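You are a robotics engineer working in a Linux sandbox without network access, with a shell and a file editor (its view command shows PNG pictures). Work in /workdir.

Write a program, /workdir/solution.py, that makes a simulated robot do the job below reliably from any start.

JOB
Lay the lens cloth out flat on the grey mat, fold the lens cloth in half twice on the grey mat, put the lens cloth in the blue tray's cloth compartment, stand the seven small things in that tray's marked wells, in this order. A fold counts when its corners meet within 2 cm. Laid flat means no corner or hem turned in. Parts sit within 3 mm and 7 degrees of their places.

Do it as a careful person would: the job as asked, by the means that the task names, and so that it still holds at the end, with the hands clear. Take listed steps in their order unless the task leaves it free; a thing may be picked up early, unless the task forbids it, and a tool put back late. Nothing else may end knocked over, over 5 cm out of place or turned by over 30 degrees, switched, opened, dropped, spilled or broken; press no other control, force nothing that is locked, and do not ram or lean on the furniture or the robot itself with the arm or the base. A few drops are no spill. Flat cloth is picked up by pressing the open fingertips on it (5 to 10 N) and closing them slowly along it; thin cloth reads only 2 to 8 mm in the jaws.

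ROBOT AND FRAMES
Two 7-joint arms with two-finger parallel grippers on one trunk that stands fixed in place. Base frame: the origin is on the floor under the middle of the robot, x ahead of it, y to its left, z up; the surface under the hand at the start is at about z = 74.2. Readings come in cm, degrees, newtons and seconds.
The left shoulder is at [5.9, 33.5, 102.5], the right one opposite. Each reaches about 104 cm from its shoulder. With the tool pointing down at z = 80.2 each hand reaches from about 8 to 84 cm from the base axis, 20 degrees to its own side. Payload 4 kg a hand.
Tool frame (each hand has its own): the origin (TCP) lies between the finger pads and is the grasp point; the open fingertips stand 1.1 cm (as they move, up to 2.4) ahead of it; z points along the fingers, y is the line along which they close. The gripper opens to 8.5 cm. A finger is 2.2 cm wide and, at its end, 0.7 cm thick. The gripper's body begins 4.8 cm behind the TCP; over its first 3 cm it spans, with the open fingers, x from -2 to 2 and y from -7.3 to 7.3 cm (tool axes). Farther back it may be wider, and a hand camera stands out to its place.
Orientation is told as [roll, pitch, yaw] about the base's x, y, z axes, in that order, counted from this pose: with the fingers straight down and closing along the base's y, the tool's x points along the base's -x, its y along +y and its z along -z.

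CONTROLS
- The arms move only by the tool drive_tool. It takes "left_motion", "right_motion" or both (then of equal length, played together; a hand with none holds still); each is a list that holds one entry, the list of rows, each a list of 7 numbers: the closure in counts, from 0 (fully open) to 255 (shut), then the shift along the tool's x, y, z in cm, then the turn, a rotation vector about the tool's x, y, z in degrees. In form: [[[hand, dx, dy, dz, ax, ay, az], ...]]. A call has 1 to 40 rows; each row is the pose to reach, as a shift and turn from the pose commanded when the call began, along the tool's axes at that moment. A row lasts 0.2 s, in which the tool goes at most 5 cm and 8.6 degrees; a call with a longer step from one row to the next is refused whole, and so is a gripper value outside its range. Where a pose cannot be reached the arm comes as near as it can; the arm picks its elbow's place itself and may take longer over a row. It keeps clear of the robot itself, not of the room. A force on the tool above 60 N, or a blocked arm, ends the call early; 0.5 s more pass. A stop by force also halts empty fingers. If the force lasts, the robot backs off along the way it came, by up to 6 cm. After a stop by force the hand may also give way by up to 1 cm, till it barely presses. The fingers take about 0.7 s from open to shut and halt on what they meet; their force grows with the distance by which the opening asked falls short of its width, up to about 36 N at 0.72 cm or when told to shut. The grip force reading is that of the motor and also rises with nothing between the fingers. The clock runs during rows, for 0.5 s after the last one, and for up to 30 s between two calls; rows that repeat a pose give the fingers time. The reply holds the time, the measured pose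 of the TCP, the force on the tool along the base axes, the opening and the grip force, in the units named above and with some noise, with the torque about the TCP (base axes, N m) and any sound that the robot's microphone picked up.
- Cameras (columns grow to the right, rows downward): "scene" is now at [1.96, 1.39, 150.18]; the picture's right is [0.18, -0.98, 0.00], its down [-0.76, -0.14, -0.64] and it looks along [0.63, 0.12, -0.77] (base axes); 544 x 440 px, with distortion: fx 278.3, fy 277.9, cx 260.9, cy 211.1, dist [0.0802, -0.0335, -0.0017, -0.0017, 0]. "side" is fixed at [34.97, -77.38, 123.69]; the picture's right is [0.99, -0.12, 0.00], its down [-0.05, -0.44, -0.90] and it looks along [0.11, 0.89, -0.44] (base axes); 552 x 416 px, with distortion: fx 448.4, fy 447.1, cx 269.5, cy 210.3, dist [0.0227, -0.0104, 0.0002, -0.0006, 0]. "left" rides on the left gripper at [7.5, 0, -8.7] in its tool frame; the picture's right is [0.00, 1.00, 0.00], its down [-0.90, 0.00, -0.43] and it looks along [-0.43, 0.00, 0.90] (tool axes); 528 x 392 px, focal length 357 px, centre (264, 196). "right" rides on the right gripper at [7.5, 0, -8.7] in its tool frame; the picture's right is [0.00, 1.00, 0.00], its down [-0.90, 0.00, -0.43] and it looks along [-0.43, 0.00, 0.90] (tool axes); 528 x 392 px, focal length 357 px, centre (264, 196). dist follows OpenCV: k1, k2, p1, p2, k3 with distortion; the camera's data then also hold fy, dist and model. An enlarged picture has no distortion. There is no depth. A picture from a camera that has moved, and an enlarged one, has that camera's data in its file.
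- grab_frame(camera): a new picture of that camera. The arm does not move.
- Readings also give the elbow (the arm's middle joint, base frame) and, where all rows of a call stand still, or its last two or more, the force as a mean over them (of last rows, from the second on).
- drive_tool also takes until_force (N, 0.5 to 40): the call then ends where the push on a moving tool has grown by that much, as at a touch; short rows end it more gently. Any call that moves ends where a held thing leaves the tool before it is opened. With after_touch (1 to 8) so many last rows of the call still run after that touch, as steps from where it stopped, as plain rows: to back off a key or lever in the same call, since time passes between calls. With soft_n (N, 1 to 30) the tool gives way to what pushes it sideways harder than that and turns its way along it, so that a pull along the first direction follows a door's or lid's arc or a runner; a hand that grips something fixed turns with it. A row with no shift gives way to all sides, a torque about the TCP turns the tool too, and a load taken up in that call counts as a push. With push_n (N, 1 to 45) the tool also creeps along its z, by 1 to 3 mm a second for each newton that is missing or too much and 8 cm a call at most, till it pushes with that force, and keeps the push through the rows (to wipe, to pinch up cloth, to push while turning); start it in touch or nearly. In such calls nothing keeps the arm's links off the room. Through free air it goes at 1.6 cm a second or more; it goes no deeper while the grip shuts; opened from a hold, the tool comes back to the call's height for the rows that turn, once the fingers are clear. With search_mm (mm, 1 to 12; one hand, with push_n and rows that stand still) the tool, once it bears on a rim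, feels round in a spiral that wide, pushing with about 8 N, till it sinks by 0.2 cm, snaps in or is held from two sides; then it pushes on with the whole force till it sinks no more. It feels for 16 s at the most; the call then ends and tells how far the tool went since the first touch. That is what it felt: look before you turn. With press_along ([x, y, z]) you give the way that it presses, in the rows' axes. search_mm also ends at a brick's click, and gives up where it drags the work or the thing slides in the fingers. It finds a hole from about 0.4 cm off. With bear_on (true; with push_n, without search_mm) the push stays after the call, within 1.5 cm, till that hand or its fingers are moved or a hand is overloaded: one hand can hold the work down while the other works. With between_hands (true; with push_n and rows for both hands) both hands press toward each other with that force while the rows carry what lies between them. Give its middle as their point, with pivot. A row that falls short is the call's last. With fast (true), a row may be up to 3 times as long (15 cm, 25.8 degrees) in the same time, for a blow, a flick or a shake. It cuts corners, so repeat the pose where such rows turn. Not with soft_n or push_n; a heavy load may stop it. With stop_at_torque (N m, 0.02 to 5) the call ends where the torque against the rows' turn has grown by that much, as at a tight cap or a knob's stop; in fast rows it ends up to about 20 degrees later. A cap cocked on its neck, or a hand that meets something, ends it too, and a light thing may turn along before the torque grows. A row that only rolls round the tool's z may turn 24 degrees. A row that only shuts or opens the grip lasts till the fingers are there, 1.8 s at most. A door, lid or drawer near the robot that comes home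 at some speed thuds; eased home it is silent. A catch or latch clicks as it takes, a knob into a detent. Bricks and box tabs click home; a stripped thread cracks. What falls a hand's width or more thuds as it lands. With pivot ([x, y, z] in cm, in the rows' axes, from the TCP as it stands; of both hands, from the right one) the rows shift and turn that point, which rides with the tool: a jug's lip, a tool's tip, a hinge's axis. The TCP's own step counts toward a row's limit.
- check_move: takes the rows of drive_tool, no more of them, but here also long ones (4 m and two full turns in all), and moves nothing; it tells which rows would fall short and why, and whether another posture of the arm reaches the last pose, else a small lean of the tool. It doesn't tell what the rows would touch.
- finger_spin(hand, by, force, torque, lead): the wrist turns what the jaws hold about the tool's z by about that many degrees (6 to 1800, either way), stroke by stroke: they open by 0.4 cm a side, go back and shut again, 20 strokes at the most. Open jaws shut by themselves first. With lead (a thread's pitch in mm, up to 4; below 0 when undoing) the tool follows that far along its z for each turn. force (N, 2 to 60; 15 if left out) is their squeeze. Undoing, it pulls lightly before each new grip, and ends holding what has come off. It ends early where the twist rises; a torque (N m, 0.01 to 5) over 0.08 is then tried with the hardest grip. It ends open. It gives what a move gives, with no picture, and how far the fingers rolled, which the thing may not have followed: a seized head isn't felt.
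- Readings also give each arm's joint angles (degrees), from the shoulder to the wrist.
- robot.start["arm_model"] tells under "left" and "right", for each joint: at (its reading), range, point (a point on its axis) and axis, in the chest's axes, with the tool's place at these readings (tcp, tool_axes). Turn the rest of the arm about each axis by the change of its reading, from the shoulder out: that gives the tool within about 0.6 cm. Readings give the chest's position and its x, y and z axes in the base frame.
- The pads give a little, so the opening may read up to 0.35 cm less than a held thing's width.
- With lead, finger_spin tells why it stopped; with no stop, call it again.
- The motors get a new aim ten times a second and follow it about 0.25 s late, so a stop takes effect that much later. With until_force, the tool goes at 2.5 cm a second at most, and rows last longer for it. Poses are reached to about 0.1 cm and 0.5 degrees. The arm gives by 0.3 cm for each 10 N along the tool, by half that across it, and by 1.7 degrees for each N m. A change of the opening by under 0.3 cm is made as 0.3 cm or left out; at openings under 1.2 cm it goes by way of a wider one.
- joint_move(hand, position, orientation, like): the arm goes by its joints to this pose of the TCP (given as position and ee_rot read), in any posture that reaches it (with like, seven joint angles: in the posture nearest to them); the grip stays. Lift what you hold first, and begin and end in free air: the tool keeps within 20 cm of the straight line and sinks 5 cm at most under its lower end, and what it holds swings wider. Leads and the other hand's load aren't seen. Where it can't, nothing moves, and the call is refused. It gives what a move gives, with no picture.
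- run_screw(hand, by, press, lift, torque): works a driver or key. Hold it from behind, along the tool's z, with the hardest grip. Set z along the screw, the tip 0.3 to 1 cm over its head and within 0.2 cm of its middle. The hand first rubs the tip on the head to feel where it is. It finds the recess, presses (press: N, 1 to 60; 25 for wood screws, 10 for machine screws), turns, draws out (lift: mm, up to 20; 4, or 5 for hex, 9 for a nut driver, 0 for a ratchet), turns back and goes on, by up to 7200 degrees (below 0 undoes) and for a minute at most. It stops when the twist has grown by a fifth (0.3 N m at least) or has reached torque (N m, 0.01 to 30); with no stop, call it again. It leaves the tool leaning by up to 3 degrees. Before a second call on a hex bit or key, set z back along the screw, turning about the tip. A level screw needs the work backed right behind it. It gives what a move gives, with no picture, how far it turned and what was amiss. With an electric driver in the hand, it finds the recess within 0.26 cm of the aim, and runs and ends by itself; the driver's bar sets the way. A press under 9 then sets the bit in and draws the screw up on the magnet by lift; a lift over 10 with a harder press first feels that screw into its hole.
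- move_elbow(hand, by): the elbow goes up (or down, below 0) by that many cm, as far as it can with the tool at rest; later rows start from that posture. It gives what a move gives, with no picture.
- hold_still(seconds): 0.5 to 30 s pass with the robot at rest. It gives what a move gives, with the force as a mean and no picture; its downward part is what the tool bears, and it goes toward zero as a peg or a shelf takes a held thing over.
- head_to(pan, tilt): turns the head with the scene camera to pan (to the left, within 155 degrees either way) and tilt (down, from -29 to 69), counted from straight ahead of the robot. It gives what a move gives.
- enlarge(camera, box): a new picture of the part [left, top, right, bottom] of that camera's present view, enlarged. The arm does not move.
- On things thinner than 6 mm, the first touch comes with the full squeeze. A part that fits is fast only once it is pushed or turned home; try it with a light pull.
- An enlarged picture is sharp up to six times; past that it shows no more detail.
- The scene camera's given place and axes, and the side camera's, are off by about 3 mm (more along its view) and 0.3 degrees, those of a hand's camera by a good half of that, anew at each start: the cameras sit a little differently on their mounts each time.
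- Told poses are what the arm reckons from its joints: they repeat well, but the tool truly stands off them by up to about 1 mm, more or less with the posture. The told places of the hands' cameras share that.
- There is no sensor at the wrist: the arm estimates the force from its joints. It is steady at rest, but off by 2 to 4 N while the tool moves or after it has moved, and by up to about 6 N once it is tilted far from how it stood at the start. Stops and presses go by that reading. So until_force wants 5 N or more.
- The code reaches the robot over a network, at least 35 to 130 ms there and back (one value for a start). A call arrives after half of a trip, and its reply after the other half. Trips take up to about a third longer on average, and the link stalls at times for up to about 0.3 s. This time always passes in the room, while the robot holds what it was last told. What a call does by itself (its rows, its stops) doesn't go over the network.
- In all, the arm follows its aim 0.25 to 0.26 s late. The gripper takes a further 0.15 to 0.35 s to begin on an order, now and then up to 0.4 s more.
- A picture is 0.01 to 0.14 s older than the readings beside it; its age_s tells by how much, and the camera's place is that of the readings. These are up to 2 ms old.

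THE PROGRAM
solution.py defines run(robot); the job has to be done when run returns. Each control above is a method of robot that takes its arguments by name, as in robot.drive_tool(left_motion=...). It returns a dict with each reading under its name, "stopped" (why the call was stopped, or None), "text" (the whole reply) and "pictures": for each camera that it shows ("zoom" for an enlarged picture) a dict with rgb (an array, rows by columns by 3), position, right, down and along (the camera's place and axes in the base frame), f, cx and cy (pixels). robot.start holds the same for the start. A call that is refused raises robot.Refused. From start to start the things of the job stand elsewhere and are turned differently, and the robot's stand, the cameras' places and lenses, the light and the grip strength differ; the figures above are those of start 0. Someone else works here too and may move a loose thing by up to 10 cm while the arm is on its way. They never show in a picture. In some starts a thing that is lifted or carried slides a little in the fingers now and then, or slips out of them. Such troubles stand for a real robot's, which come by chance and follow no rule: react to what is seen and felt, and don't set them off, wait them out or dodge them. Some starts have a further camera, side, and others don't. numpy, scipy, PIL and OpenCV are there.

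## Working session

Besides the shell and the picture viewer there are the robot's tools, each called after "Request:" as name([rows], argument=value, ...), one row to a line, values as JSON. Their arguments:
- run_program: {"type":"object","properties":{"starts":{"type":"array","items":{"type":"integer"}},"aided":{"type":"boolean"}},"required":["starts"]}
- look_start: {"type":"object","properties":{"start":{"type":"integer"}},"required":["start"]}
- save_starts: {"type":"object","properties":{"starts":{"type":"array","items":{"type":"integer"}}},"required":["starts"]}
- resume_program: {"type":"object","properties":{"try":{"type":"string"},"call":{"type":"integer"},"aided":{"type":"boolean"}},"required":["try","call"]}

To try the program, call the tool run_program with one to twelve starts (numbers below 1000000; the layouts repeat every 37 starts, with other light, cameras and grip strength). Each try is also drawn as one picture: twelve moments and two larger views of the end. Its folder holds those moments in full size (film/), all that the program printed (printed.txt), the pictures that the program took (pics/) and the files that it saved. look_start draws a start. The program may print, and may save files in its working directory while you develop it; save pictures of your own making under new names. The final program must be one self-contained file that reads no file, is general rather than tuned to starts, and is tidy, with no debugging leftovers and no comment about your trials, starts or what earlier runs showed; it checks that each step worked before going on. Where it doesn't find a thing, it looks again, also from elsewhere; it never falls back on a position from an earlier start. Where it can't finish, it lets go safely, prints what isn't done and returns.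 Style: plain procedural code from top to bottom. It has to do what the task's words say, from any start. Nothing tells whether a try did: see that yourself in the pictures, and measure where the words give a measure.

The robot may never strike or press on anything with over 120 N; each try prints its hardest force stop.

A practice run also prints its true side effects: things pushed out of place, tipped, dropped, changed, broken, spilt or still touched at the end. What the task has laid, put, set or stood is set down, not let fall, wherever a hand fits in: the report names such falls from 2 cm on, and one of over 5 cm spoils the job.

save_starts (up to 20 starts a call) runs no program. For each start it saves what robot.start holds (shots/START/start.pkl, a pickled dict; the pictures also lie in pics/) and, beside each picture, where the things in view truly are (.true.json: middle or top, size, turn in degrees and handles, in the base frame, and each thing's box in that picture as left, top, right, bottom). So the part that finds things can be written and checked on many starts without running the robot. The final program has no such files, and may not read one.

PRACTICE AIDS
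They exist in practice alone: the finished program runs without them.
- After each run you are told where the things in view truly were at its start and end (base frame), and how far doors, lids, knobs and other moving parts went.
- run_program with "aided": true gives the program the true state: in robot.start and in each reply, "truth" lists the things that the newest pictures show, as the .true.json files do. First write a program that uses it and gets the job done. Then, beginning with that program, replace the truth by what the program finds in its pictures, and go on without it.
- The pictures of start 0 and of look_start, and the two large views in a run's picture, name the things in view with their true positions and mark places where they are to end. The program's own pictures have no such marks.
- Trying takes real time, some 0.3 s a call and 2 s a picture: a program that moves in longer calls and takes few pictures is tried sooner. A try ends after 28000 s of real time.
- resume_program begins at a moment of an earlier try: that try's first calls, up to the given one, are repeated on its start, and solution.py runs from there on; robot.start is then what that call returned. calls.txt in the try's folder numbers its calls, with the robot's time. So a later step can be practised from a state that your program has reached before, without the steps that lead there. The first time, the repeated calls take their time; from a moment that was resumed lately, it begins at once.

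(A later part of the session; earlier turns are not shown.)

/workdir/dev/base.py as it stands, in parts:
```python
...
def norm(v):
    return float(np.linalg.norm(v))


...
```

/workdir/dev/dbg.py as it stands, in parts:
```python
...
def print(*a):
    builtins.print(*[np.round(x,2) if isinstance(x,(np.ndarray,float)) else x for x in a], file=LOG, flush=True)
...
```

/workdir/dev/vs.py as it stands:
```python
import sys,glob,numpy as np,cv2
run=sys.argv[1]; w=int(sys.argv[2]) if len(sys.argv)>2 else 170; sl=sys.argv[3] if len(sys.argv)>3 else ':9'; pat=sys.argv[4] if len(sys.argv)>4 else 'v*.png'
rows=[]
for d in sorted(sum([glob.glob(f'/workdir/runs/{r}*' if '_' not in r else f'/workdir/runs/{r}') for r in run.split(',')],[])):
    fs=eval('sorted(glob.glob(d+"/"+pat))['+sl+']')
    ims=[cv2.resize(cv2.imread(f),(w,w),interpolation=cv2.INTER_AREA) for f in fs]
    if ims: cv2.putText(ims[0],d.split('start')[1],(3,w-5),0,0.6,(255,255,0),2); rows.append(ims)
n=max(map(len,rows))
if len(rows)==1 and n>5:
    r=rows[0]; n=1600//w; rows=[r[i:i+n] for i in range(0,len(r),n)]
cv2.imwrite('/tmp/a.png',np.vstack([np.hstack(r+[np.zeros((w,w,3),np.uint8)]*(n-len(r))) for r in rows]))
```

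```bash
cd /workdir; for s in 384 385 386 387 388 389 390 391 392 393 394 395; do echo "== $s"; grep -E "FLAT|FOLD1|SQUARED|FOLD2|ALIGNED|TRAY|RESULT|late|Trace|Error|Done|done" runs/071_start$s/log.txt | sed -E 's/\[\[.*\]\]//' | cut -c1-130; done
```

```text
== 384
#105 t=253 rt=721 FLAT [ 17.  -13.9]  P 29.7 29.5 XY 41.8 3D 41.8 top 75.6
#120 t=287 rt=842 FOLD1 [15.  29.8] [ -8.3 -12.5]  P 0.0 0.2 XY 29.7 3D 29.7 top 74.9
#131 t=300 rt=863 SQUARED [15.  29.8] [ -8.3 -12.5]  P 0.0 0.2 XY 29.7 3D 29.7 top 74.9
#177 t=376 rt=1083 FOLD2 [14.9 15. ] [-7.9  7.2]  P 0.8 0.4 XY 1.3 3D 1.3 top 76.9
#184 t=388 rt=1098 ALIGNED mat True [-7.9  7.2]  P 0.8 0.4 XY 1.3 3D 1.3 top 76.9
#200 t=426 rt=1227 TRAY [15.4 15.2] [-13.6 -25.8]  P 0.6 0.6 XY 1.7 3D 1.7 top 78.1
#215 t=458 rt=1274 ALIGNED tray True [-13.6 -25.8]  P 0.6 0.6 XY 1.1 3D 1.1 top 77.8
#215 t=458 rt=1274 RESULT True [-13.6 -25.8]  P 0.6 0.6 XY 1.1 3D 1.1 top 77.8
Done.
== 385
#74 t=165 rt=444 FLAT [ 15.9 -17.3]  P 29.2 28.8 XY 41.5 3D 41.5 top 75.7
#89 t=197 rt=550 FOLD1 [15.1 30.2] [-13.1 -15.7]  P 0.6 0.3 XY 29.6 3D 29.6 top 76.6
#100 t=210 rt=571 SQUARED [15.1 30. ] [-13.1 -15.7]  P 0.6 0.3 XY 29.6 3D 29.6 top 76.6
#131 t=270 rt=752 FOLD2 [15.3 16.2] [-12.2   7.1]  P 0.8 0.1 XY 3.0 3D 3.1 top 77.4
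#138 t=282 rt=766 ALIGNED mat True [-12.2   7.1]  P 0.8 0.1 XY 3.0 3D 3.1 top 77.4
#155 t=326 rt=928 TRAY [16.4 15.2] [-11.9 -25.7]  P 1.6 1.1 XY 2.6 3D 2.6 top 79.5
#170 t=356 rt=976 ALIGNED tray True [-11.9 -25.7]  P 1.6 1.2 XY 2.4 3D 2.4 top 79.1
#170 t=356 rt=976 RESULT True [-11.9 -25.7]  P 1.6 1.2 XY 2.4 3D 2.4 top 79.1
Done.
== 386
#108 t=243 rt=673 FLAT [ 13.7 -14.3]  P 29.6 28.2 XY 41.9 3D 41.9 top 75.5
#123 t=274 rt=763 FOLD1 [15.3 30.5] [ -3.4 -16.7]  P 0.7 1.6 XY 30.6 3D 30.6 top 75.7
#135 t=291 rt=793 RESULT False [ -3.4 -16.7]  P 0.7 0.7 XY 29.8 3D 29.8 top 75.4
#171 t=375 rt=1034 FLAT [ 12.6 -14.3]  P 29.6 29.4 XY 42.1 3D 42.1 top 75.0
#186 t=408 rt=1132 FOLD1 [15.4 30.4] [ -2.9 -16.2]  P 0.9 0.5 XY 30.4 3D 30.4 top 75.4
#209 t=434 rt=1172 SQUARED [15.1 30.2] [ -2.9 -16.2]  P 0.1 0.2 XY 29.9 3D 29.9 top 75.4
#235 t=487 rt=1330 FOLD2 [15.9 15.3] [-3.   7.3]  P 0.9 0.9 XY 1.4 3D 1.6 top 77.3
#242 t=499 rt=1344 ALIGNED mat True [-3.   7.3]  P 0.9 0.9 XY 1.4 3D 1.6 top 77.3
#259 t=539 rt=1474 TRAY [15.8 15.7] [-14.  -24.9]  P 0.8 1.4 XY 2.2 3D 2.3 top 77.6
#274 t=569 rt=1521 ALIGNED tray True [-13.8 -23.9]  P 1.1 0.9 XY 1.1 3D 1.3 top 77.2
#274 t=569 rt=1521 RESULT True [-13.8 -23.9]  P 1.1 0.9 XY 1.1 3D 1.3 top 77.2
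Done.
== 387
#290 t=678 rt=1922 FLAT [ 15.8 -14.5]  P 29.4 28.7 XY 41.6 3D 41.6 top 75.2
#305 t=710 rt=2036 FOLD1 [14.8 29.8] [ -3.4 -16. ]  P 0.3 0.5 XY 30.0 3D 30.0 top 76.8
#316 t=723 rt=2058 SQUARED [14.8 29.8] [ -3.4 -16. ]  P 0.3 0.5 XY 30.0 3D 30.0 top 76.8
#352 t=792 rt=2301 FOLD2 [15.6 14.8] [-2.4  7.2]  P 0.8 2.6 XY 2.6 3D 2.6 top 77.1
#367 t=823 rt=2360 ALIGNED mat False [-5.2  7.2]  P 2.4 2.3 XY 4.0 3D 4.0 top 78.1
#367 t=823 rt=2360 RESULT False [-5.2  7.2]  P 2.4 2.3 XY 4.0 3D 4.0 top 78.1
#454 t=1038 rt=3067 late
== 388
#325 t=755 rt=2007 FLAT [ 13.3 -15. ]  P 28.8 29.3 XY 41.5 3D 41.5 top 75.5
#340 t=788 rt=2108 FOLD1 [15.1 31. ] [ -4.6 -11.1]  P 2.4 1.5 XY 30.4 3D 30.4 top 76.9
#384 t=850 rt=2243 RESULT False [ -4.6 -11.2]  P 6.3 0.8 XY 30.5 3D 30.5 top 76.5
#476 t=1041 rt=2722 FLAT [ 14.7 -14. ]  P 28.8 29.2 XY 41.1 3D 41.1 top 75.7
#491 t=1074 rt=2801 FOLD1 [15.1 30. ] [ -3.1 -11.5]  P 0.7 1.4 XY 29.4 3D 29.4 top 76.3
#499 t=1083 rt=2814 RESULT False [ -3.1 -11.5]  P 0.7 1.4 XY 29.4 3D 29.4 top 76.3
#542 t=1173 rt=3022 late
== 389
#115 t=269 rt=796 FLAT [ 15.7 -14.2]  P 29.4 29.2 XY 41.9 3D 41.9 top 75.2
#130 t=301 rt=927 FOLD1 [15. 30.] [ -3.1 -16.3]  P 0.4 0.3 XY 30.1 3D 30.1 top 76.6
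#141 t=313 rt=946 SQUARED [15. 30.] [ -3.1 -16.3]  P 0.4 0.3 XY 30.1 3D 30.1 top 76.6
#167 t=367 rt=1123 FOLD2 [16.1 15.8] [-3.   7.8]  P 0.7 0.2 XY 2.3 3D 2.3 top 76.8
#198 t=430 rt=1226 ALIGNED mat True [-2.6  7.8]  P 0.5 0.8 XY 1.7 3D 1.7 top 76.7
#215 t=470 rt=1345 TRAY [15.4 16. ] [-12.8 -25.6]  P 0.9 1.9 XY 2.6 3D 2.6 top 78.3
#254 t=551 rt=1489 ALIGNED tray True [-12.8 -25.9]  P 0.8 1.3 XY 2.5 3D 2.5 top 78.2
#254 t=551 rt=1489 RESULT True [-12.8 -25.9]  P 0.8 1.3 XY 2.5 3D 2.5 top 78.2
Done.
== 390
#173 t=393 rt=1045 FLAT [ 15.9 -11.7]  P 29.7 29.2 XY 41.9 3D 41.9 top 75.3
#188 t=426 rt=1158 FOLD1 [13.8 30. ] [-14.7 -13.5]  P 0.2 0.2 XY 29.5 3D 29.5 top 76.0
#192 t=430 rt=1164 RESULT False [-14.7 -13.5]  P 0.2 0.2 XY 29.5 3D 29.5 top 76.0
#228 t=510 rt=1373 FLAT [ 12.9 -13.8]  P 29.6 29.3 XY 41.9 3D 41.9 top 75.3
#243 t=542 rt=1491 RESULT False [-14.8 -16.9]  P 2.0 1.1 XY 21.8 3D 21.8 top 78.6
#330 t=735 rt=2121 FLAT [ 14.9 -14.5]  P 29.7 29.6 XY 41.8 3D 41.8 top 75.8
#345 t=767 rt=2245 FOLD1 [13.9 30. ] [-14.9 -13.3]  P 0.1 0.9 XY 29.8 3D 29.8 top 76.1
#349 t=771 rt=2250 RESULT False [-14.9 -13.3]  P 0.1 0.9 XY 29.8 3D 29.8 top 76.1
#502 t=1094 rt=3004 late
== 391
#206 t=470 rt=1236 FLAT [ 14.6 -13.3]  P 29.3 29.1 XY 41.5 3D 41.5 top 75.1
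#221 t=504 rt=1342 FOLD1 [15.6 30.1] [ -8.4 -15.8]  P 0.1 1.4 XY 29.5 3D 29.5 top 75.6
#240 t=530 rt=1385 SQUARED [15.1 29.8] [ -8.4 -15.8]  P 0.1 0.3 XY 28.8 3D 28.8 top 75.3
#266 t=585 rt=1570 FOLD2 [15.4 14.6] [-8.5  7. ]  P 0.5 1.1 XY 1.5 3D 1.5 top 76.4
#273 t=596 rt=1584 ALIGNED mat True [-8.5  7. ]  P 0.5 1.1 XY 1.5 3D 1.5 top 76.4
#290 t=637 rt=1695 TRAY [15.4 14.4] [-13.8 -27. ]  P 0.4 1.3 XY 1.3 3D 1.4 top 79.3
#297 t=648 rt=1710 ALIGNED tray True [-13.8 -27. ]  P 0.4 1.3 XY 1.3 3D 1.4 top 79.3
#297 t=648 rt=1710 RESULT True [-13.8 -27. ]  P 0.4 1.3 XY 1.3 3D 1.4 top 79.3
Done.
== 392
#122 t=288 rt=862 FLAT [ 14.9 -15.3]  P 29.4 29.1 XY 41.6 3D 41.6 top 75.1
#137 t=321 rt=997 FOLD1 [15.3 30.1] [ -3.1 -12.5]  P 0.4 1.1 XY 29.8 3D 29.8 top 76.1
#153 t=342 rt=1034 RESULT False [ -3.1 -12.5]  P 0.4 0.1 XY 29.1 3D 29.1 top 76.1
#230 t=513 rt=1456 FLAT [ 15.1 -13.4]  P 29.7 29.4 XY 41.7 3D 41.7 top 75.4
#245 t=544 rt=1565 FOLD1 [14.9 29.8] [ -3.3 -12.2]  P 0.1 0.2 XY 29.3 3D 29.3 top 76.2
#264 t=570 rt=1610 SQUARED [15.1 29.9] [ -3.3 -12.2]  P 0.2 0.4 XY 29.5 3D 29.5 top 76.1
#290 t=623 rt=1768 FOLD2 [16. 16.] [-1.2  7.7]  P 0.9 0.4 XY 2.3 3D 2.3 top 76.7
#297 t=635 rt=1784 ALIGNED mat True [-1.2  7.7]  P 0.9 0.4 XY 2.3 3D 2.3 top 76.7
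#314 t=678 rt=1907 TRAY [16.6 15.8] [-13.3 -24.1]  P 0.2 2.5 XY 3.2 3D 3.4 top 78.3
#337 t=731 rt=1988 ALIGNED tray False [-13.  -24.2]  P 0.5 2.9 XY 3.2 3D 3.3 top 77.9
#337 t=731 rt=1988 RESULT False [-13.  -24.2]  P 0.5 2.9 XY 3.2 3D 3.3 top 77.9
#443 t=994 rt=2867 FLAT [ 12.4 -14. ]  P 29.2 28.7 XY 40.8 3D 40.8 top 75.6
#458 t=1026 rt=2959 FOLD1 [15.1 29.9] [ -3.  -12.2]  P 0.2 0.8 XY 29.4 3D 29.4 top 75.8
#489 t=1066 rt=3020 late
== 393
#109 t=243 rt=635 FLAT [ 17.3 -17.1]  P 29.7 29.4 XY 42.1 3D 42.1 top 75.3
#124 t=273 rt=730 FOLD1 [15.  29.8] [ -8.2 -16.1]  P 0.1 0.4 XY 29.7 3D 29.7 top 74.9
#135 t=285 rt=747 SQUARED [15.  29.8] [ -8.2 -16.1]  P 0.1 0.4 XY 29.7 3D 29.7 top 74.9
#161 t=338 rt=935 FOLD2 [15.6 14.8] [-7.8  7.5]  P 1.3 0.7 XY 1.6 3D 1.6 top 77.1
#168 t=349 rt=950 ALIGNED mat True [-7.8  7.5]  P 1.3 0.7 XY 1.6 3D 1.6 top 77.1
#185 t=389 rt=1085 TRAY [15.5 14.9] [-13.  -26.4]  P 1.1 4.1 XY 4.5 3D 4.5 top 78.4
#192 t=399 rt=1099 ALIGNED tray False [-13.  -26.4]  P 1.1 4.1 XY 4.5 3D 4.5 top 78.4
#192 t=399 rt=1099 RESULT False [-13.  -26.4]  P 1.1 4.1 XY 4.5 3D 4.5 top 78.4
#278 t=605 rt=1620 FLAT [ 14.2 -13.7]  P 29.5 29.6 XY 42.0 3D 42.0 top 74.8
#293 t=639 rt=1733 FOLD1 [15.2 30.1] [ -7.4 -16.4]  P 0.6 0.1 XY 30.0 3D 30.0 top 76.2
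#316 t=666 rt=1778 SQUARED [15.1 30. ] [ -7.4 -16.4]  P 0.0 0.1 XY 29.9 3D 29.9 top 76.2
#342 t=718 rt=1937 FOLD2 [14.8 15.2] [-8.9  6.7]  P 2.5 0.5 XY 3.2 3D 3.2 top 76.7
#349 t=730 rt=1950 ALIGNED mat True [-8.9  6.7]  P 2.5 0.5 XY 3.2 3D 3.2 top 76.7
#366 t=770 rt=2091 TRAY [14.1 15.3] [-14.6 -27.5]  P 2.2 0.1 XY 2.6 3D 2.6 top 78.7
#373 t=780 rt=2105 ALIGNED tray True [-14.6 -27.5]  P 2.2 0.1 XY 2.6 3D 2.6 top 78.7
#373 t=780 rt=2105 RESULT True [-14.6 -27.5]  P 2.2 0.1 XY 2.6 3D 2.6 top 78.7
#696 t=1503 rt=3043 late
== 394
#106 t=243 rt=607 FLAT [ 13.2 -12.7]  P 29.1 28.9 XY 41.3 3D 41.3 top 75.7
#121 t=277 rt=713 FOLD1 [15.1 30.2] [-14.6 -13.2]  P 0.6 1.9 XY 30.0 3D 30.0 top 76.4
#140 t=304 rt=753 SQUARED [15.1 29.8] [-14.6 -13.2]  P 0.1 0.1 XY 29.7 3D 29.7 top 76.3
#168 t=380 rt=984 FOLD2 [15.6 15.6] [-13.4   7.1]  P 2.0 2.8 XY 4.7 3D 4.7 top 77.9
#207 t=467 rt=1122 ALIGNED mat False [-13.4   7.2]  P 2.1 1.9 XY 4.6 3D 4.6 top 77.6
#207 t=467 rt=1122 RESULT False [-13.4   7.2]  P 2.1 1.9 XY 4.6 3D 4.6 top 77.6
#301 t=700 rt=1834 FLAT [ 14.8 -14.8]  P 29.2 29.2 XY 41.5 3D 41.5 top 75.0
#316 t=733 rt=1927 FOLD1 [15.5 30.6] [-13.7 -12.8]  P 2.7 1.1 XY 30.5 3D 30.5 top 75.6
#339 t=763 rt=1971 SQUARED [15.  30.1] [-13.7 -12.8]  P 0.2 0.3 XY 29.5 3D 29.5 top 75.3
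#367 t=832 rt=2158 FOLD2 [15.4 14.2] [-14.1   7.2]  P 1.0 0.0 XY 1.4 3D 1.6 top 76.8
#374 t=843 rt=2171 ALIGNED mat True [-14.1   7.2]  P 1.0 0.0 XY 1.4 3D 1.6 top 76.8
#390 t=886 rt=2333 TRAY [15.6 15.5] [-13.9 -25.6]  P 1.0 1.4 XY 1.4 3D 1.4 top 78.7
#405 t=917 rt=2378 ALIGNED tray True [-13.9 -25.5]  P 1.1 0.6 XY 1.5 3D 1.5 top 78.7
#405 t=917 rt=2378 RESULT True [-13.9 -25.5]  P 1.1 0.6 XY 1.5 3D 1.5 top 78.7
#649 t=1490 rt=3048 late
== 395
#128 t=296 rt=763 FLAT [ 16.2 -13.1]  P 29.4 28.5 XY 41.5 3D 41.5 top 76.1
#143 t=326 rt=865 FOLD1 [14.9 30.4] [-12.2 -10.9]  P 2.5 0.2 XY 29.8 3D 29.8 top 76.5
#154 t=339 rt=888 SQUARED [14.9 30.4] [-12.2 -10.9]  P 2.5 0.2 XY 29.8 3D 29.8 top 76.5
#183 t=390 rt=1019 RESULT False [-12.6  -6. ]  P 3.1 0.4 XY 23.6 3D 23.6 top 78.3
#484 t=1074 rt=3006 late
```

```bash
cd /workdir; cut -c1-230 runs/071_start387/log.txt | head -120; python3 dev/vs.py 071_start387 200 :32
```

```text
   settle left
   settle right
   tray True [ 0.23 -0.08 -0.13] 0.41 T01
#26 t=64 rt=93 survey 7 of 7 ['cover gla up [-16.7  51.1] sc 0.36 fit 0.00 err [0.13 0.24] tilt 0 dyaw 1.0', 'cover gla up [-12.   32.5] sc 0.33 fit 0.00 err [-0.11  0.29] tilt 0 dyaw -4.0'] V02
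#30 t=67 rt=99 see 1 share 0.21 size [12.33 24.96] gaps [0.44 3.85 5.3  1.26] 0.21 [[6.3, 34.7], [10.9, 27.6], [19.5, 16.5], [6.0, 23.2]]
   pinch left [14.32 17.44] -159 [-0. -0.] cost 0 w 0.24 err 0.01
   lay [0.24] 48.98
#44 t=102 rt=261 see 2 share 0.27 size [31.06 11.17] gaps [1.55 2.05 5.71 3.72] 0.28 [[-8.7, -5.1], [0.6, -6.7], [15.9, 11.4], [4.0, 9.5]]
   pinch left [12.28 13.52] -135 [-0. -0.] cost 0 w 0.41 err 0.02
   pinch right [-6.82 -2.26] -285 [0. 0.] cost 30 w 0.29 err 0.04
   lay [0.31, 0.29] 26.3
   two: 44.91 -1 17
#59 t=139 rt=416 see 3 share 0.42 size [22.26 28.13] gaps [ 4.82 12.81  1.33  1.4 ] 0.45 [[-16.1, -15.8], [0.2, -6.0], [-15.7, 14.3], [-11.1, 6.9]]
   pinch left [-16.5   12.88] -138 [-0. -0.] cost 63 w 0.29 err 0.03
   pinch right [-2.13 -4.78] -183 [-0.  0.] cost 0 w 0.19 err 0.09
   lay [0.29, 0.19] 23.06
   two: -42.26 1 12.0
#74 t=177 rt=578 see 4 share 0.64 size [28.43 26.74] gaps [2.97 7.43 3.88 0.97] 0.65 [[-13.3, -5.0], [13.3, -12.3], [14.7, 11.4], [-1.2, 11.6]]
   pinch left [ 1.57 12.13] -120 [-0. -0.] cost 0 w 0.79 err 0.09
   pinch right [-8.46 -4.69] -285 [0. 0.] cost 15 w 0.24 err 0.03
   lay [0.77, 0.24] 21.01
   two: 29.47 -1 17
#89 t=214 rt=693 see 5 share 0.7 size [24.72 28.31] gaps [0.58 3.8  0.19 0.37] 0.73 [[-14.4, -11.5], [6.1, -9.8], [3.6, 18.0], [-12.7, 11.8]]
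   drag [[3.1, 16.6], [5.6, -8.6]] [[13.8, -1.6], [11.8, -3.8]]
#98 t=234 rt=739 see 6 share 0.91 size [30.23 29.45] gaps [0.32 5.42 0.93 1.4 ] 0.92 [[-14.4, -11.6], [13.4, -12.2], [15.4, 16.9], [-11.6, 11.8]]
   stroke [-8.2  6.3] [-6.5 12.2] z 74.49
   brush (-1, 1) 0.29
#105 t=250 rt=771 see 7 share 0.83 size [29.85 29.04] gaps [0.42 8.61 2.04 0.26] 0.85 [[-23.3, 1.8], [2.5, -6.6], [10.5, 21.3], [-14.5, 19.8]]
   stroke [-19.2   2.3] [-7.  -0.8] z 74.49
   brush (-1, -1) 0.29
   settle left
#113 t=270 rt=803 see 8 share 0.83 size [29.9  29.04] gaps [0.45 8.64 2.07 0.27] 0.85 [[-23.3, 1.9], [2.5, -6.6], [10.5, 21.3], [-14.5, 19.8]]
   drag [[-22.5, 2.3], [2.1, -5.1]] [[-2.1, -12.8], [-0.5, -4.7]]
#122 t=298 rt=860 see 9 share 0.89 size [30.  29.8] gaps [0.17 7.05 2.31 0.31] 0.91 [[-23.3, -0.8], [2.0, -9.9], [10.8, 18.1], [-14.3, 18.1]]
   drag [[9.8, 17.6], [1.6, -8.4]] [[3.7, -2.5], [12.8, -4.6]]
#131 t=316 rt=927 see 10 share 0.92 size [30.41 29.59] gaps [0.23 5.24 0.18 1.18] 0.94 [[-22.3, -4.8], [6.5, -11.3], [13.9, 16.0], [-13.6, 17.2]]
   drag [[-21.0, -3.9], [6.0, -9.8]] [[-0.5, -8.6], [0.4, -1.1]]
#140 t=345 rt=988 see 11 share 0.9 size [31. 29.] gaps [0.28 5.52 0.   2.51] 0.91 [[-22.5, -12.9], [5.8, -12.8], [8.1, 15.8], [-17.7, 11.7]]
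   drag [[7.3, 14.9], [-17.9, 11.3]] [[0.6, 2.8], [1.2, 2.9]]
#149 t=363 rt=1035 see 12 share 0.91 size [30.38 29.65] gaps [0.02 5.52 0.28 0.72] 0.93 [[-22.0, -10.6], [7.4, -11.1], [8.5, 18.4], [-17.7, 13.4]]
   stroke [-14.1   7.8] [-7.8 11.7] z 74.36
   brush (-1, 1) 0.16
    #154 drive_tool  heard: thud
#156 t=381 rt=1083 see 13 share 0.78 size [27.89 29.17] gaps [0.31 3.26 4.59 1.39] 0.78 [[-22.0, -0.9], [-2.0, -7.2], [3.5, 21.5], [-22.1, 21.0]]
    #161 drive_tool stopped in row 6 (right hand): the force on the tool passed its limit at 71 N (the readings are from after the
   drag [[-22.0, 21.6], [-22.7, -0.4]] [[3.0, -1.4], [7.2, -2.9]]
#165 t=399 rt=1135 see 14 share 0.75 size [27.28 29.19] gaps [0.2  4.76 5.39 0.74] 0.76 [[-22.0, -0.3], [-3.7, -7.4], [3.5, 20.7], [-21.4, 20.9]]
   stroke [-16.2  -0.5] [-13.7  -1. ] z 74.36
   brush (-1, -1) 0.16
#172 t=414 rt=1165 see 15 share 0.75 size [27.28 29.19] gaps [0.19 4.71 5.17 0.79] 0.76 [[-22.2, -0.2], [-3.8, -7.4], [3.5, 20.7], [-21.4, 20.9]]
   pinch left [ 1.12 19.15] -74 [ 0. -0.] cost 30 w 0.17 err 0.04
   pinch right [-5.09 -4.53] -284 [0. 0.] cost 2 w 0.19 err 0.03
   lay [0.19, 0.19] 24.91
   two: 14.23 1 17
#187 t=452 rt=1297 see 16 share 0.92 size [28.71 29.66] gaps [1.01 2.03 0.21 0.78] 0.95 [[-7.7, -15.7], [20.7, -13.9], [19.4, 13.4], [-6.9, 11.6]]
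   drag [[-6.9, 11.5], [-6.5, -14.5]] [[-6.1, 1.2], [-7.3, 0.4]]
#196 t=467 rt=1338 see 17 share 0.97 size [30.   29.87] gaps [1.1  1.55 0.21 1.32] 0.99 [[-14.6, -15.2], [14.3, -16.0], [15.7, 12.9], [-12.1, 12.6]]
   stroke [-11.1   9.7] [-2.6  5.5] z 74.49
   brush (-1, 1) 0.29
#203 t=482 rt=1372 see 18 share 0.97 size [29.98 29.9 ] gaps [1.09 1.46 0.21 1.31] 0.99 [[-14.7, -15.2], [14.3, -16.0], [15.7, 12.9], [-12.7, 13.2]]
   stroke [ 10.7 -14.1] [ 5.1 -2.4] z 74.49
   brush (1, -1) 0.29
#210 t=496 rt=1404 see 19 share 0.94 size [29.18 29.74] gaps [0.92 1.45 0.28 0.92] 0.97 [[-9.0, -20.2], [19.3, -18.3], [18.2, 9.7], [-9.3, 8.3]]
   drag [[17.6, 9.1], [17.9, -17.7]] [[2.0, 1.6], [0.8, 0.9]]
#219 t=512 rt=1450 see 20 share 0.95 size [29.84 29.57] gaps [0.27 1.78 0.2  1.12] 0.98 [[-8.7, -19.6], [20.4, -18.3], [20.3, 10.9], [-8.3, 8.7]]
   stroke [-5.5  5.7] [-4.5  4.8] z 74.36
   brush (-1, 1) 0.16
#226 t=527 rt=1483 see 21 share 0.96 size [29.51 29.68] gaps [0.3  1.31 0.13 0.74] 0.98 [[-8.9, -19.3], [20.4, -18.3], [20.3, 11.0], [-8.6, 9.4]]
   pinch left [-6.37  7.41] -90 [ 0. -0.] cost 0 w 0.29 err 0.03
   pinch right [ -6.48 -16.83] -270 [-0.  0.] cost 0 w 0.24 err 0.11
   lay [0.24, 0.24] 26.16
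   two: -0.5 -1 17
   settle left
#242 t=570 rt=1624 see 22 share 0.87 size [28.4 29.9] gaps [0.41 2.66 0.47 0.41] 0.9 [[-20.2, -13.5], [8.1, -12.5], [6.5, 17.3], [-19.4, 14.6]]
   drag [[5.7, 16.3], [7.0, -11.3]] [[7.8, -1.1], [6.4, -1.6]]
#251 t=587 rt=1667 see 23 share 0.97 size [29.71 29.88] gaps [0.28 1.58 0.32 0.16] 0.98 [[-15.8, -14.4], [13.6, -13.7], [13.0, 16.1], [-15.7, 14.4]]
   stroke [-12.2  11.9] [-4.7  4. ] z 74.49
   brush (-1, 1) 0.29
#258 t=603 rt=1704 see 24 share 0.96 size [29.31 29.89] gaps [0.33 1.46 0.65 0.22] 0.99 [[-18.6, -11.3], [10.3, -10.2], [9.0, 19.6], [-19.3, 17.0]]
   stroke [-16.3  14.4] [-4.1  4.3] z 74.36
   brush (-1, 1) 0.16
   settle right
#266 t=623 rt=1746 see 25 share 0.97 size [29.66 29.89] gaps [0.4  1.9  0.54 0.2 ] 1.0 [[-20.6, -9.8], [8.7, -9.1], [7.7, 20.7], [-20.7, 18.6]]
   pinch left [ 5.23 17.86] -88 [ 0. -0.] cost 0 w 0.19 err 0.05
   pinch right [ 6.03 -6.41] -268 [-0.  0.] cost 0 w 0.19 err 0.07
   lay [0.19, 0.19] 25.12
   two: -2.04 1 17
#281 t=661 rt=1881 see 26 share 0.91 size [28.79 29.7 ] gaps [1.47 1.47 0.34 0.07] 0.93 [[-9.3, -14.0], [19.2, -14.8], [18.0, 14.4], [-7.2, 15.3]]
   drag [[-6.1, 14.3], [-8.3, -12.7]] [[-6.7, -0.6], [-5.6, -1.3]]
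#290 t=678 rt=1922 see 27 share 0.97 size [29.4  29.95] gaps [0.68 0.4  0.22 0.2 ] 1.0 [[-13.6, -14.9], [15.8, -14.5], [15.2, 15.1], [-13.5, 14.9]]
#290 t=678 rt=1922 FLAT [ 15.8 -14.5] [[0.0,0.0,0.4],[-29.4,-0.4,0.0],[-0.6,29.6,0.0],[-29.3,29.4,0.5]] P 29.4 28.7 XY 41.6 3D 41.6 top 75.2
   pinch left [ 0.89 13.69] -89 [ 0. -0.] cost 0 w 0.19 err 0.0
   pinch right [  1.31 -12.91] -269 [-0.  0.] cost 0 w 0.19 err 0.1
#298 t=696 rt=1983   hung w [0.19, 0.19] [  1.9 -14.6] [[0.0,0.0,3.7],[-0.5,-0.2,3.5],[-0.3,29.7,4.1],[-0.5,29.2,4.1]] P 0.5 0.5 XY 29.9 3D 29.9 top 92.3
#305 t=710 rt=2036 see 28 share 0.48 size [14.8 29.8] gaps [0.45 0.4  0.28 0.28] 0.49 [[-3.3, -16.3], [-3.4, -16.0], [-3.2, 13.7], [-2.9, 13.3]]
#305 t=710 rt=2036 FOLD1 [14.8 29.8] [ -3.4 -16. ] [[0.0,0.0,0.0],[0.1,-0.3,0.4],[0.2,29.7,0.1],[0.5,29.3,0.6]] P 0.3 0.5 XY 30.0 3D 30.0 top 76.8
#309 t=715 rt=2044   corner l top [-2.8 13.3] tips [[-0.5, 0.5]] [ -3.4 -16. ] [[0.0,0.0,0.0],[0.1,-0.3,0.4],[0.2,29.7,0.1],[0.5,29.3,0.6]] P 0.3 0.5 XY 30.0 3D 30.0 top 76.8
#313 t=719 rt=2051   corner r top [ -3.2 -16.1] tips [[-0.1, 0.0]] [ -3.4 -16. ] [[0.0,0.0,0.0],[0.1,-0.3,0.4],[0.2,29.7,0.1],[0.5,29.3,0.6]] P 0.3 0.5 XY 30.0 3D 30.0 top 76.8
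#316 t=723 rt=2058 see 29 share 0.48 size [14.8 29.8] gaps [0.45 0.4  0.28 0.28] 0.49 [[-3.3, -16.3], [-3.4, -16.0], [-3.2, 13.7], [-2.9, 13.3]]
#316 t=723 rt=2058 SQUARED [14.8 29.8] [ -3.4 -16. ] [[0.0,0.0,0.0],[0.1,-0.3,0.4],[0.2,29.7,0.1],[0.5,29.3,0.6]] P 0.3 0.5 XY 30.0 3D 30.0 top 76.8
   hems right [2.04 2.4 ]
   hems right [0. 0.]
   hems right [0.42 0.51]
   hems right [1.14 1.29]
   shut r w 0.29 pitch 22 l w 0.29 pitch 18
#342 t=768 rt=2187   shut [ -3.6 -13. ] [[0.0,0.0,0.0],[0.3,-0.1,0.1],[-0.0,23.5,0.6],[1.2,23.1,0.7]] P 0.3 1.3 XY 23.6 3D 23.6 top 77.5
#345 t=772 rt=2212   hung w [0.29, 0.29] [-2.8 -2. ] [[0.0,0.0,3.1],[0.5,-0.5,3.6],[-0.6,1.7,3.2],[1.5,1.5,4.0]] P 0.7 2.1 XY 2.5 3D 2.5 top 92.4
#352 t=792 rt=2301 see 30 share 0.24 size [15.6 14.8] gaps [0.4  0.45 1.02 1.  ] 0.25 [[-2.9, 6.6], [-2.4, 7.2], [-3.8, 7.6], [-1.4, 6.7]]
#352 t=792 rt=2301 FOLD2 [15.6 14.8] [-2.4  7.2] [[0.0,0.0,0.1],[-0.5,-0.6,0.0],[-1.4,0.4,0.9],[1.0,-0.5,1.1]] P 0.8 2.6 XY 2.6 3D 2.6 top 77.1
#359 t=803 rt=2317   corner r top [0.4 6.6] tips [[-4.0, 0.6]] [-2.4  7.2] [[0.0,0.0,0.1],[-0.5,-0.6,0.0],[-1.4,0.4,0.9],[1.0,-0.5,1.1]] P 0.8 2.6 XY 2.6 3D 2.6 top 77.1
      goal [-2.9  7.3] SPREAD 4.07
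   stroke [2.2 4.9] [-3.6  0.7] z 74.36
#367 t=823 rt=2359   corner r NONE [-5.2  7.2] [[0.0,0.0,0.0],[2.3,-0.6,0.0],[-1.6,0.1,0.6],[0.6,-0.6,0.7]] P 2.4 2.3 XY 4.0 3D 4.0 top 78.1
#367 t=823 rt=2360 ALIGNED mat False [-5.2  7.2] [[0.0,0.0,0.0],[2.3,-0.6,0.0],[-1.6,0.1,0.6],[0.6,-0.6,0.7]] P 2.4 2.3 XY 4.0 3D 4.0 top 78.1
#367 t=823 rt=2360 RESULT False [-5.2  7.2] [[0.0,0.0,0.0],[2.3,-0.6,0.0],[-1.6,0.1,0.6],[0.6,-0.6,0.7]] P 2.4 2.3 XY 4.0 3D 4.0 top 78.1
   settle right
#371 t=833 rt=2375 see 31 share 0.26 size [16.88 15.11] gaps [1.86 0.34 0.75 1.45] 0.26 [[-2.9, 6.6], [-5.2, 7.2], [-6.8, 7.3], [-4.6, 6.6]]
   pinch left [-3.75  5.46] -82 [ 0. -0.] cost 0 w 0.24 err 0.01
   lay [0.24] 48.09
#385 t=866 rt=2491 see 32 share 0.32 size [14.54 30.34] gaps [6.16 3.85 2.09 1.62] 0.32 [[-6.6, -3.9], [-7.3, -4.2], [8.5, 15.2], [12.6, 14.5]]
```

View /tmp/a.png

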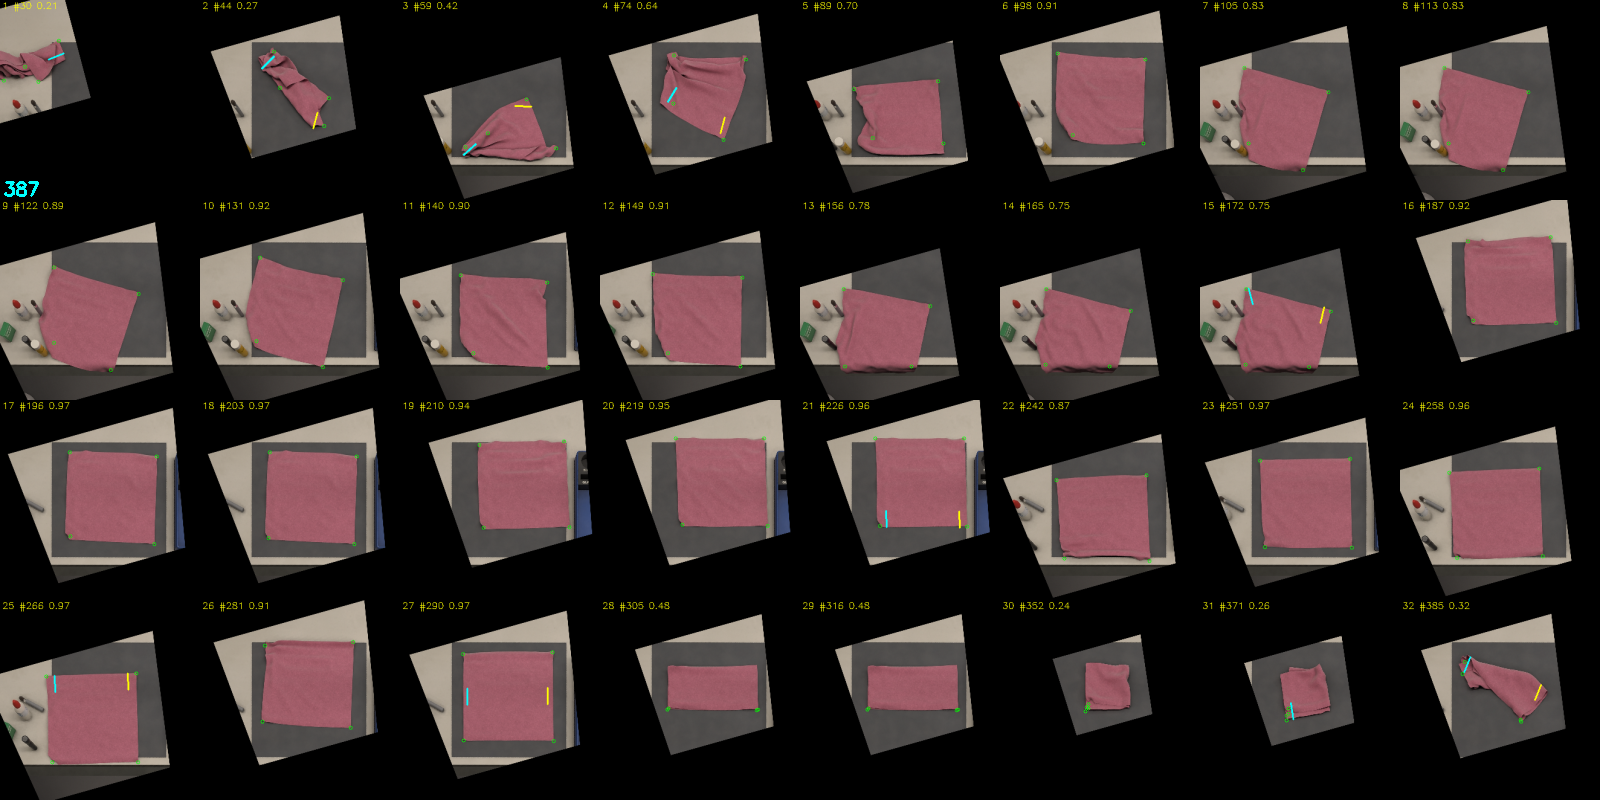

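```bash
cd /workdir; python3 - <<'E'
import re,glob
for d in sorted(glob.glob('runs/071_*')):
    L=open(d+'/log.txt').read().split('\n'); last=None; pend=None
    for l in L:
        m=re.search(r'see (\d+) share ([\d.]+) size \[(.*?)\] gaps \[(.*?)\] ([\d.]+) (\[\[.*\]\])',l)
        if m:
            cur=(int(m.group(1)),float(m.group(2)),[float(x) for x in m.group(4).split()],eval(m.group(6)))
            if pend:
                import numpy as np
                print(d[-3:],pend,last[0],last[1],'->',cur[1],last[2],'->',cur[2],'moved',np.linalg.norm(np.array(cur[3])-last[3],axis=1).round(1)); pend=None
            last=cur
        if 'brush' in l and not 'lens' in l: pend=l.strip()
E
```

```text
384 brush (1, -1) 0.29 6 0.96 -> 0.96 [0.72, 0.28, 0.82, 1.41] -> [0.72, 0.2, 0.82, 1.17] moved [0.1 0.  0.  1. ]
386 brush (1, 1) 0.29 5 0.93 -> 0.9 [4.08, 0.25, 0.29, 0.54] -> [4.25, 0.5, 0.29, 0.46] moved [0.2 2.8 4.2 1. ]
387 brush (-1, 1) 0.29 6 0.91 -> 0.83 [0.32, 5.42, 0.93, 1.4] -> [0.42, 8.61, 2.04, 0.26] moved [16.1 12.3  6.6  8.5]
387 brush (-1, -1) 0.29 7 0.83 -> 0.83 [0.42, 8.61, 2.04, 0.26] -> [0.45, 8.64, 2.07, 0.27] moved [0.1 0.  0.  0. ]
387 brush (-1, 1) 0.16 12 0.91 -> 0.78 [0.02, 5.52, 0.28, 0.72] -> [0.31, 3.26, 4.59, 1.39] moved [ 9.7 10.2  5.9  8.8]
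387 brush (-1, -1) 0.16 14 0.75 -> 0.75 [0.2, 4.76, 5.39, 0.74] -> [0.19, 4.71, 5.17, 0.79] moved [0.2 0.1 0.  0. ]
387 brush (-1, 1) 0.29 17 0.97 -> 0.97 [1.1, 1.55, 0.21, 1.32] -> [1.09, 1.46, 0.21, 1.31] moved [0.1 0.  0.  0.8]
387 brush (1, -1) 0.29 18 0.97 -> 0.94 [1.09, 1.46, 0.21, 1.31] -> [0.92, 1.45, 0.28, 0.92] moved [7.6 5.5 4.1 6. ]
387 brush (-1, 1) 0.16 20 0.95 -> 0.96 [0.27, 1.78, 0.2, 1.12] -> [0.3, 1.31, 0.13, 0.74] moved [0.4 0.  0.1 0.8]
387 brush (-1, 1) 0.29 23 0.97 -> 0.96 [0.28, 1.58, 0.32, 0.16] -> [0.33, 1.46, 0.65, 0.22] moved [4.2 4.8 5.3 4.4]
387 brush (-1, 1) 0.16 24 0.96 -> 0.97 [0.33, 1.46, 0.65, 0.22] -> [0.4, 1.9, 0.54, 0.2] moved [2.5 1.9 1.7 2.1]
388 brush (-1, 1) 0.29 13 0.8 -> 0.75 [1.28, 2.03, 0.37, 0.55] -> [2.16, 0.7, 1.78, 0.11] moved [5.6 1.4 4.5 4.6]
388 brush (1, 1) 0.29 14 0.75 -> 0.8 [2.16, 0.7, 1.78, 0.11] -> [0.17, 0.69, 0.83, 1.5] moved [0.8 0.1 1.3 6. ]
388 brush (-1, 1) 0.16 18 0.82 -> 0.77 [0.66, 2.2, 0.36, 0.02] -> [7.72, 0.15, 0.23, 0.2] moved [6.6 0.1 0.2 6.2]
388 brush (1, 1) 0.29 34 0.93 -> 0.94 [2.52, 0.85, 1.76, 0.53] -> [2.23, 0.84, 1.77, 0.52] moved [0.  0.  0.3 0.1]
388 brush (-1, -1) 0.29 35 0.94 -> 0.94 [2.23, 0.84, 1.77, 0.52] -> [2.2, 0.79, 0.61, 0.7] moved [1.  0.3 0.1 0. ]
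388 brush (1, 1) 0.16 37 0.97 -> 0.92 [1.61, 0.2, 0.57, 0.72] -> [1.78, 0.56, 0.42, 0.85] moved [4.6 3.5 2.  4.9]
388 brush (1, 1) 0.29 44 0.87 -> 0.87 [4.53, 1.09, 0.65, 0.69] -> [2.39, 1.36, 0.33, 0.51] moved [4.6 4.3 5.4 4. ]
390 brush (1, 1) 0.29 8 0.94 -> 0.9 [2.44, 0.63, 0.52, 0.14] -> [3.61, 0.82, 0.45, 0.55] moved [2.3 1.7 7.9 5.4]
390 brush (1, 1) 0.16 12 0.98 -> 0.95 [1.31, 0.75, 0.29, 0.3] -> [2.56, 0.87, 0.29, 0.48] moved [4.6 3.2 7.  5.7]
390 brush (-1, 1) 0.29 26 0.96 -> 0.96 [0.53, 1.58, 0.36, 0.28] -> [0.44, 1.27, 0.49, 0.28] moved [0.  0.  0.3 0. ]
390 brush (1, 1) 0.29 33 0.97 -> 0.97 [1.56, 0.67, 0.36, 0.66] -> [1.41, 0.67, 0.37, 0.66] moved [0.  0.1 0.  0. ]
390 brush (1, 1) 0.16 34 0.97 -> 0.97 [1.41, 0.67, 0.37, 0.66] -> [1.42, 0.67, 0.36, 0.66] moved [0.  0.1 0.  0. ]
390 brush (-1, -1) 0.29 39 0.94 -> 0.94 [0.46, 0.36, 1.37, 0.01] -> [0.46, 0.36, 1.37, 0.02] moved [0. 0. 0. 0.]
390 brush (-1, -1) 0.16 40 0.94 -> 0.91 [0.46, 0.36, 1.37, 0.02] -> [0.62, 0.48, 1.19, 0.16] moved [5.  4.  2.2 3.1]
390 brush (-1, -1) 0.29 43 0.98 -> 0.98 [0.63, 0.24, 1.58, 1.01] -> [0.72, 0.28, 1.56, 0.82] moved [0. 0. 0. 0.]
390 brush (-1, -1) 0.16 44 0.98 -> 0.97 [0.72, 0.28, 1.56, 0.82] -> [0.57, 0.2, 1.7, 0.82] moved [0.1 0.4 0.4 0.1]
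391 brush (1, 1) 0.29 5 0.79 -> 0.79 [6.04, 1.82, 2.58, 0.46] -> [6.02, 1.83, 2.57, 0.52] moved [0.  0.1 0.  0. ]
391 brush (-1, -1) 0.29 6 0.79 -> 0.78 [6.02, 1.83, 2.57, 0.52] -> [5.09, 1.25, 1.9, 1.11] moved [0.1 2.2 0.2 0.2]
391 brush (1, 1) 0.16 14 0.93 -> 0.9 [3.0, 0.28, 0.45, 0.45] -> [2.15, 0.45, 0.2, 1.02] moved [0.9 1.4 0.9 0.9]
391 brush (1, -1) 0.29 17 0.97 -> 0.98 [1.42, 0.22, 0.21, 1.43] -> [1.46, 0.24, 0.21, 0.9] moved [0.  0.7 0.  0. ]
391 brush (1, 1) 0.29 18 0.98 -> 0.98 [1.46, 0.24, 0.21, 0.9] -> [1.01, 0.36, 0.22, 0.84] moved [0.  0.  0.5 0. ]
392 brush (1, 1) 0.29 13 0.89 -> 0.87 [2.31, 1.21, 0.34, 0.45] -> [1.29, 1.89, 0.38, 0.59] moved [3.8 6.6 6.2 6.9]
392 brush (1, 1) 0.16 15 0.98 -> 0.98 [1.42, 0.98, 0.21, 0.48] -> [0.4, 0.98, 0.17, 0.58] moved [0.  0.3 0.4 1.8]
393 brush (-1, 1) 0.29 5 0.92 -> 0.95 [1.17, 3.98, 0.16, 0.46] -> [1.22, 3.24, 0.2, 0.21] moved [0.8 0.9 1.8 1.3]
393 brush (-1, 1) 0.16 8 0.96 -> 0.98 [0.5, 2.02, 0.04, 0.3] -> [0.57, 0.18, 0.33, 0.45] moved [0.1 0.  0.1 2.3]
393 brush (1, -1) 0.29 18 0.93 -> 0.93 [0.72, 0.28, 0.45, 1.61] -> [0.66, 0.44, 0.42, 1.51] moved [0. 0. 0. 0.]
394 brush (1, -1) 0.29 5 0.92 -> 0.92 [0.52, 0.53, 0.6, 3.29] -> [0.72, 0.57, 0.63, 2.44] moved [0.2 0.9 0.2 0. ]
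394 brush (1, -1) 0.16 7 0.96 -> 0.96 [0.56, 0.82, 0.48, 1.43] -> [0.43, 0.82, 0.48, 1.18] moved [0.  0.3 0.  0. ]
394 brush (1, -1) 0.29 17 0.93 -> 0.91 [1.32, 0.2, 0.49, 3.0] -> [1.56, 0.11, 0.36, 2.33] moved [1.5 0.  0.7 1.2]
394 brush (1, 1) 0.29 18 0.91 -> 0.92 [1.56, 0.11, 0.36, 2.33] -> [1.28, 0.11, 0.36, 2.33] moved [0.  0.  0.  0.2]
395 brush (1, 1) 0.29 7 0.93 -> 0.94 [1.45, 0.52, 0.23, 0.73] -> [1.19, 0.48, 0.23, 0.73] moved [0.  0.  0.6 0. ]
395 brush (-1, 1) 0.29 21 0.89 -> 0.88 [0.21, 4.04, 3.47, 0.0] -> [0.63, 4.22, 0.72, 0.2] moved [9.9 8.9 9.3 9.3]
395 brush (-1, 1) 0.16 24 0.96 -> 0.93 [0.32, 3.45, 0.35, 0.23] -> [0.65, 5.38, 0.27, 0.2] moved [8.3 8.8 9.1 8.8]
395 brush (-1, 1) 0.29 27 0.96 -> 0.95 [0.75, 3.12, 0.33, 1.19] -> [0.78, 2.53, 0.5, 0.85] moved [6.9 6.9 6.6 6.4]
395 brush (-1, 1) 0.16 30 0.96 -> 0.93 [0.39, 2.72, 0.25, 0.32] -> [0.6, 4.65, 0.72, 0.45] moved [6.7 6.6 7.5 7.4]
395 brush (-1, 1) 0.29 33 0.89 -> 0.88 [0.03, 5.01, 0.45, 0.81] -> [0.43, 4.24, 0.5, 0.79] moved [2.8 6.  8.5 5.8]
395 brush (-1, 1) 0.16 35 0.89 -> 0.82 [0.14, 4.77, 0.39, 0.81] -> [1.07, 6.33, 0.65, 0.43] moved [ 5.2  4.3 10.2  7.5]
395 brush (-1, 1) 0.29 40 0.94 -> 0.91 [0.5, 3.16, 0.1, 0.4] -> [0.7, 3.24, 0.27, 0.38] moved [5.8 7.  8.3 7. ]
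```

```bash
cd /workdir; cat dev/vs.py; python3 dev/vs.py "071_start38[8]" 200 :48
```

```text
import sys,glob,numpy as np,cv2
run=sys.argv[1]; w=int(sys.argv[2]) if len(sys.argv)>2 else 170; sl=sys.argv[3] if len(sys.argv)>3 else ':9'; pat=sys.argv[4] if len(sys.argv)>4 else 'v*.png'
rows=[]
for d in sorted(sum([glob.glob(f'/workdir/runs/{r}*' if '_' not in r else f'/workdir/runs/{r}') for r in run.split(',')],[])):
    fs=eval('sorted(glob.glob(d+"/"+pat))['+sl+']')
    ims=[cv2.resize(cv2.imread(f),(w,w),interpolation=cv2.INTER_AREA) for f in fs]
    if ims: cv2.putText(ims[0],d.split('start')[1],(3,w-5),0,0.6,(255,255,0),2); rows.append(ims)
n=max(map(len,rows))
if len(rows)==1 and n>5:
    r=rows[0]; n=1600//w; rows=[r[i:i+n] for i in range(0,len(r),n)]
cv2.imwrite('/tmp/a.png',np.vstack([np.hstack(r+[np.zeros((w,w,3),np.uint8)]*(n-len(r))) for r in rows]))
```

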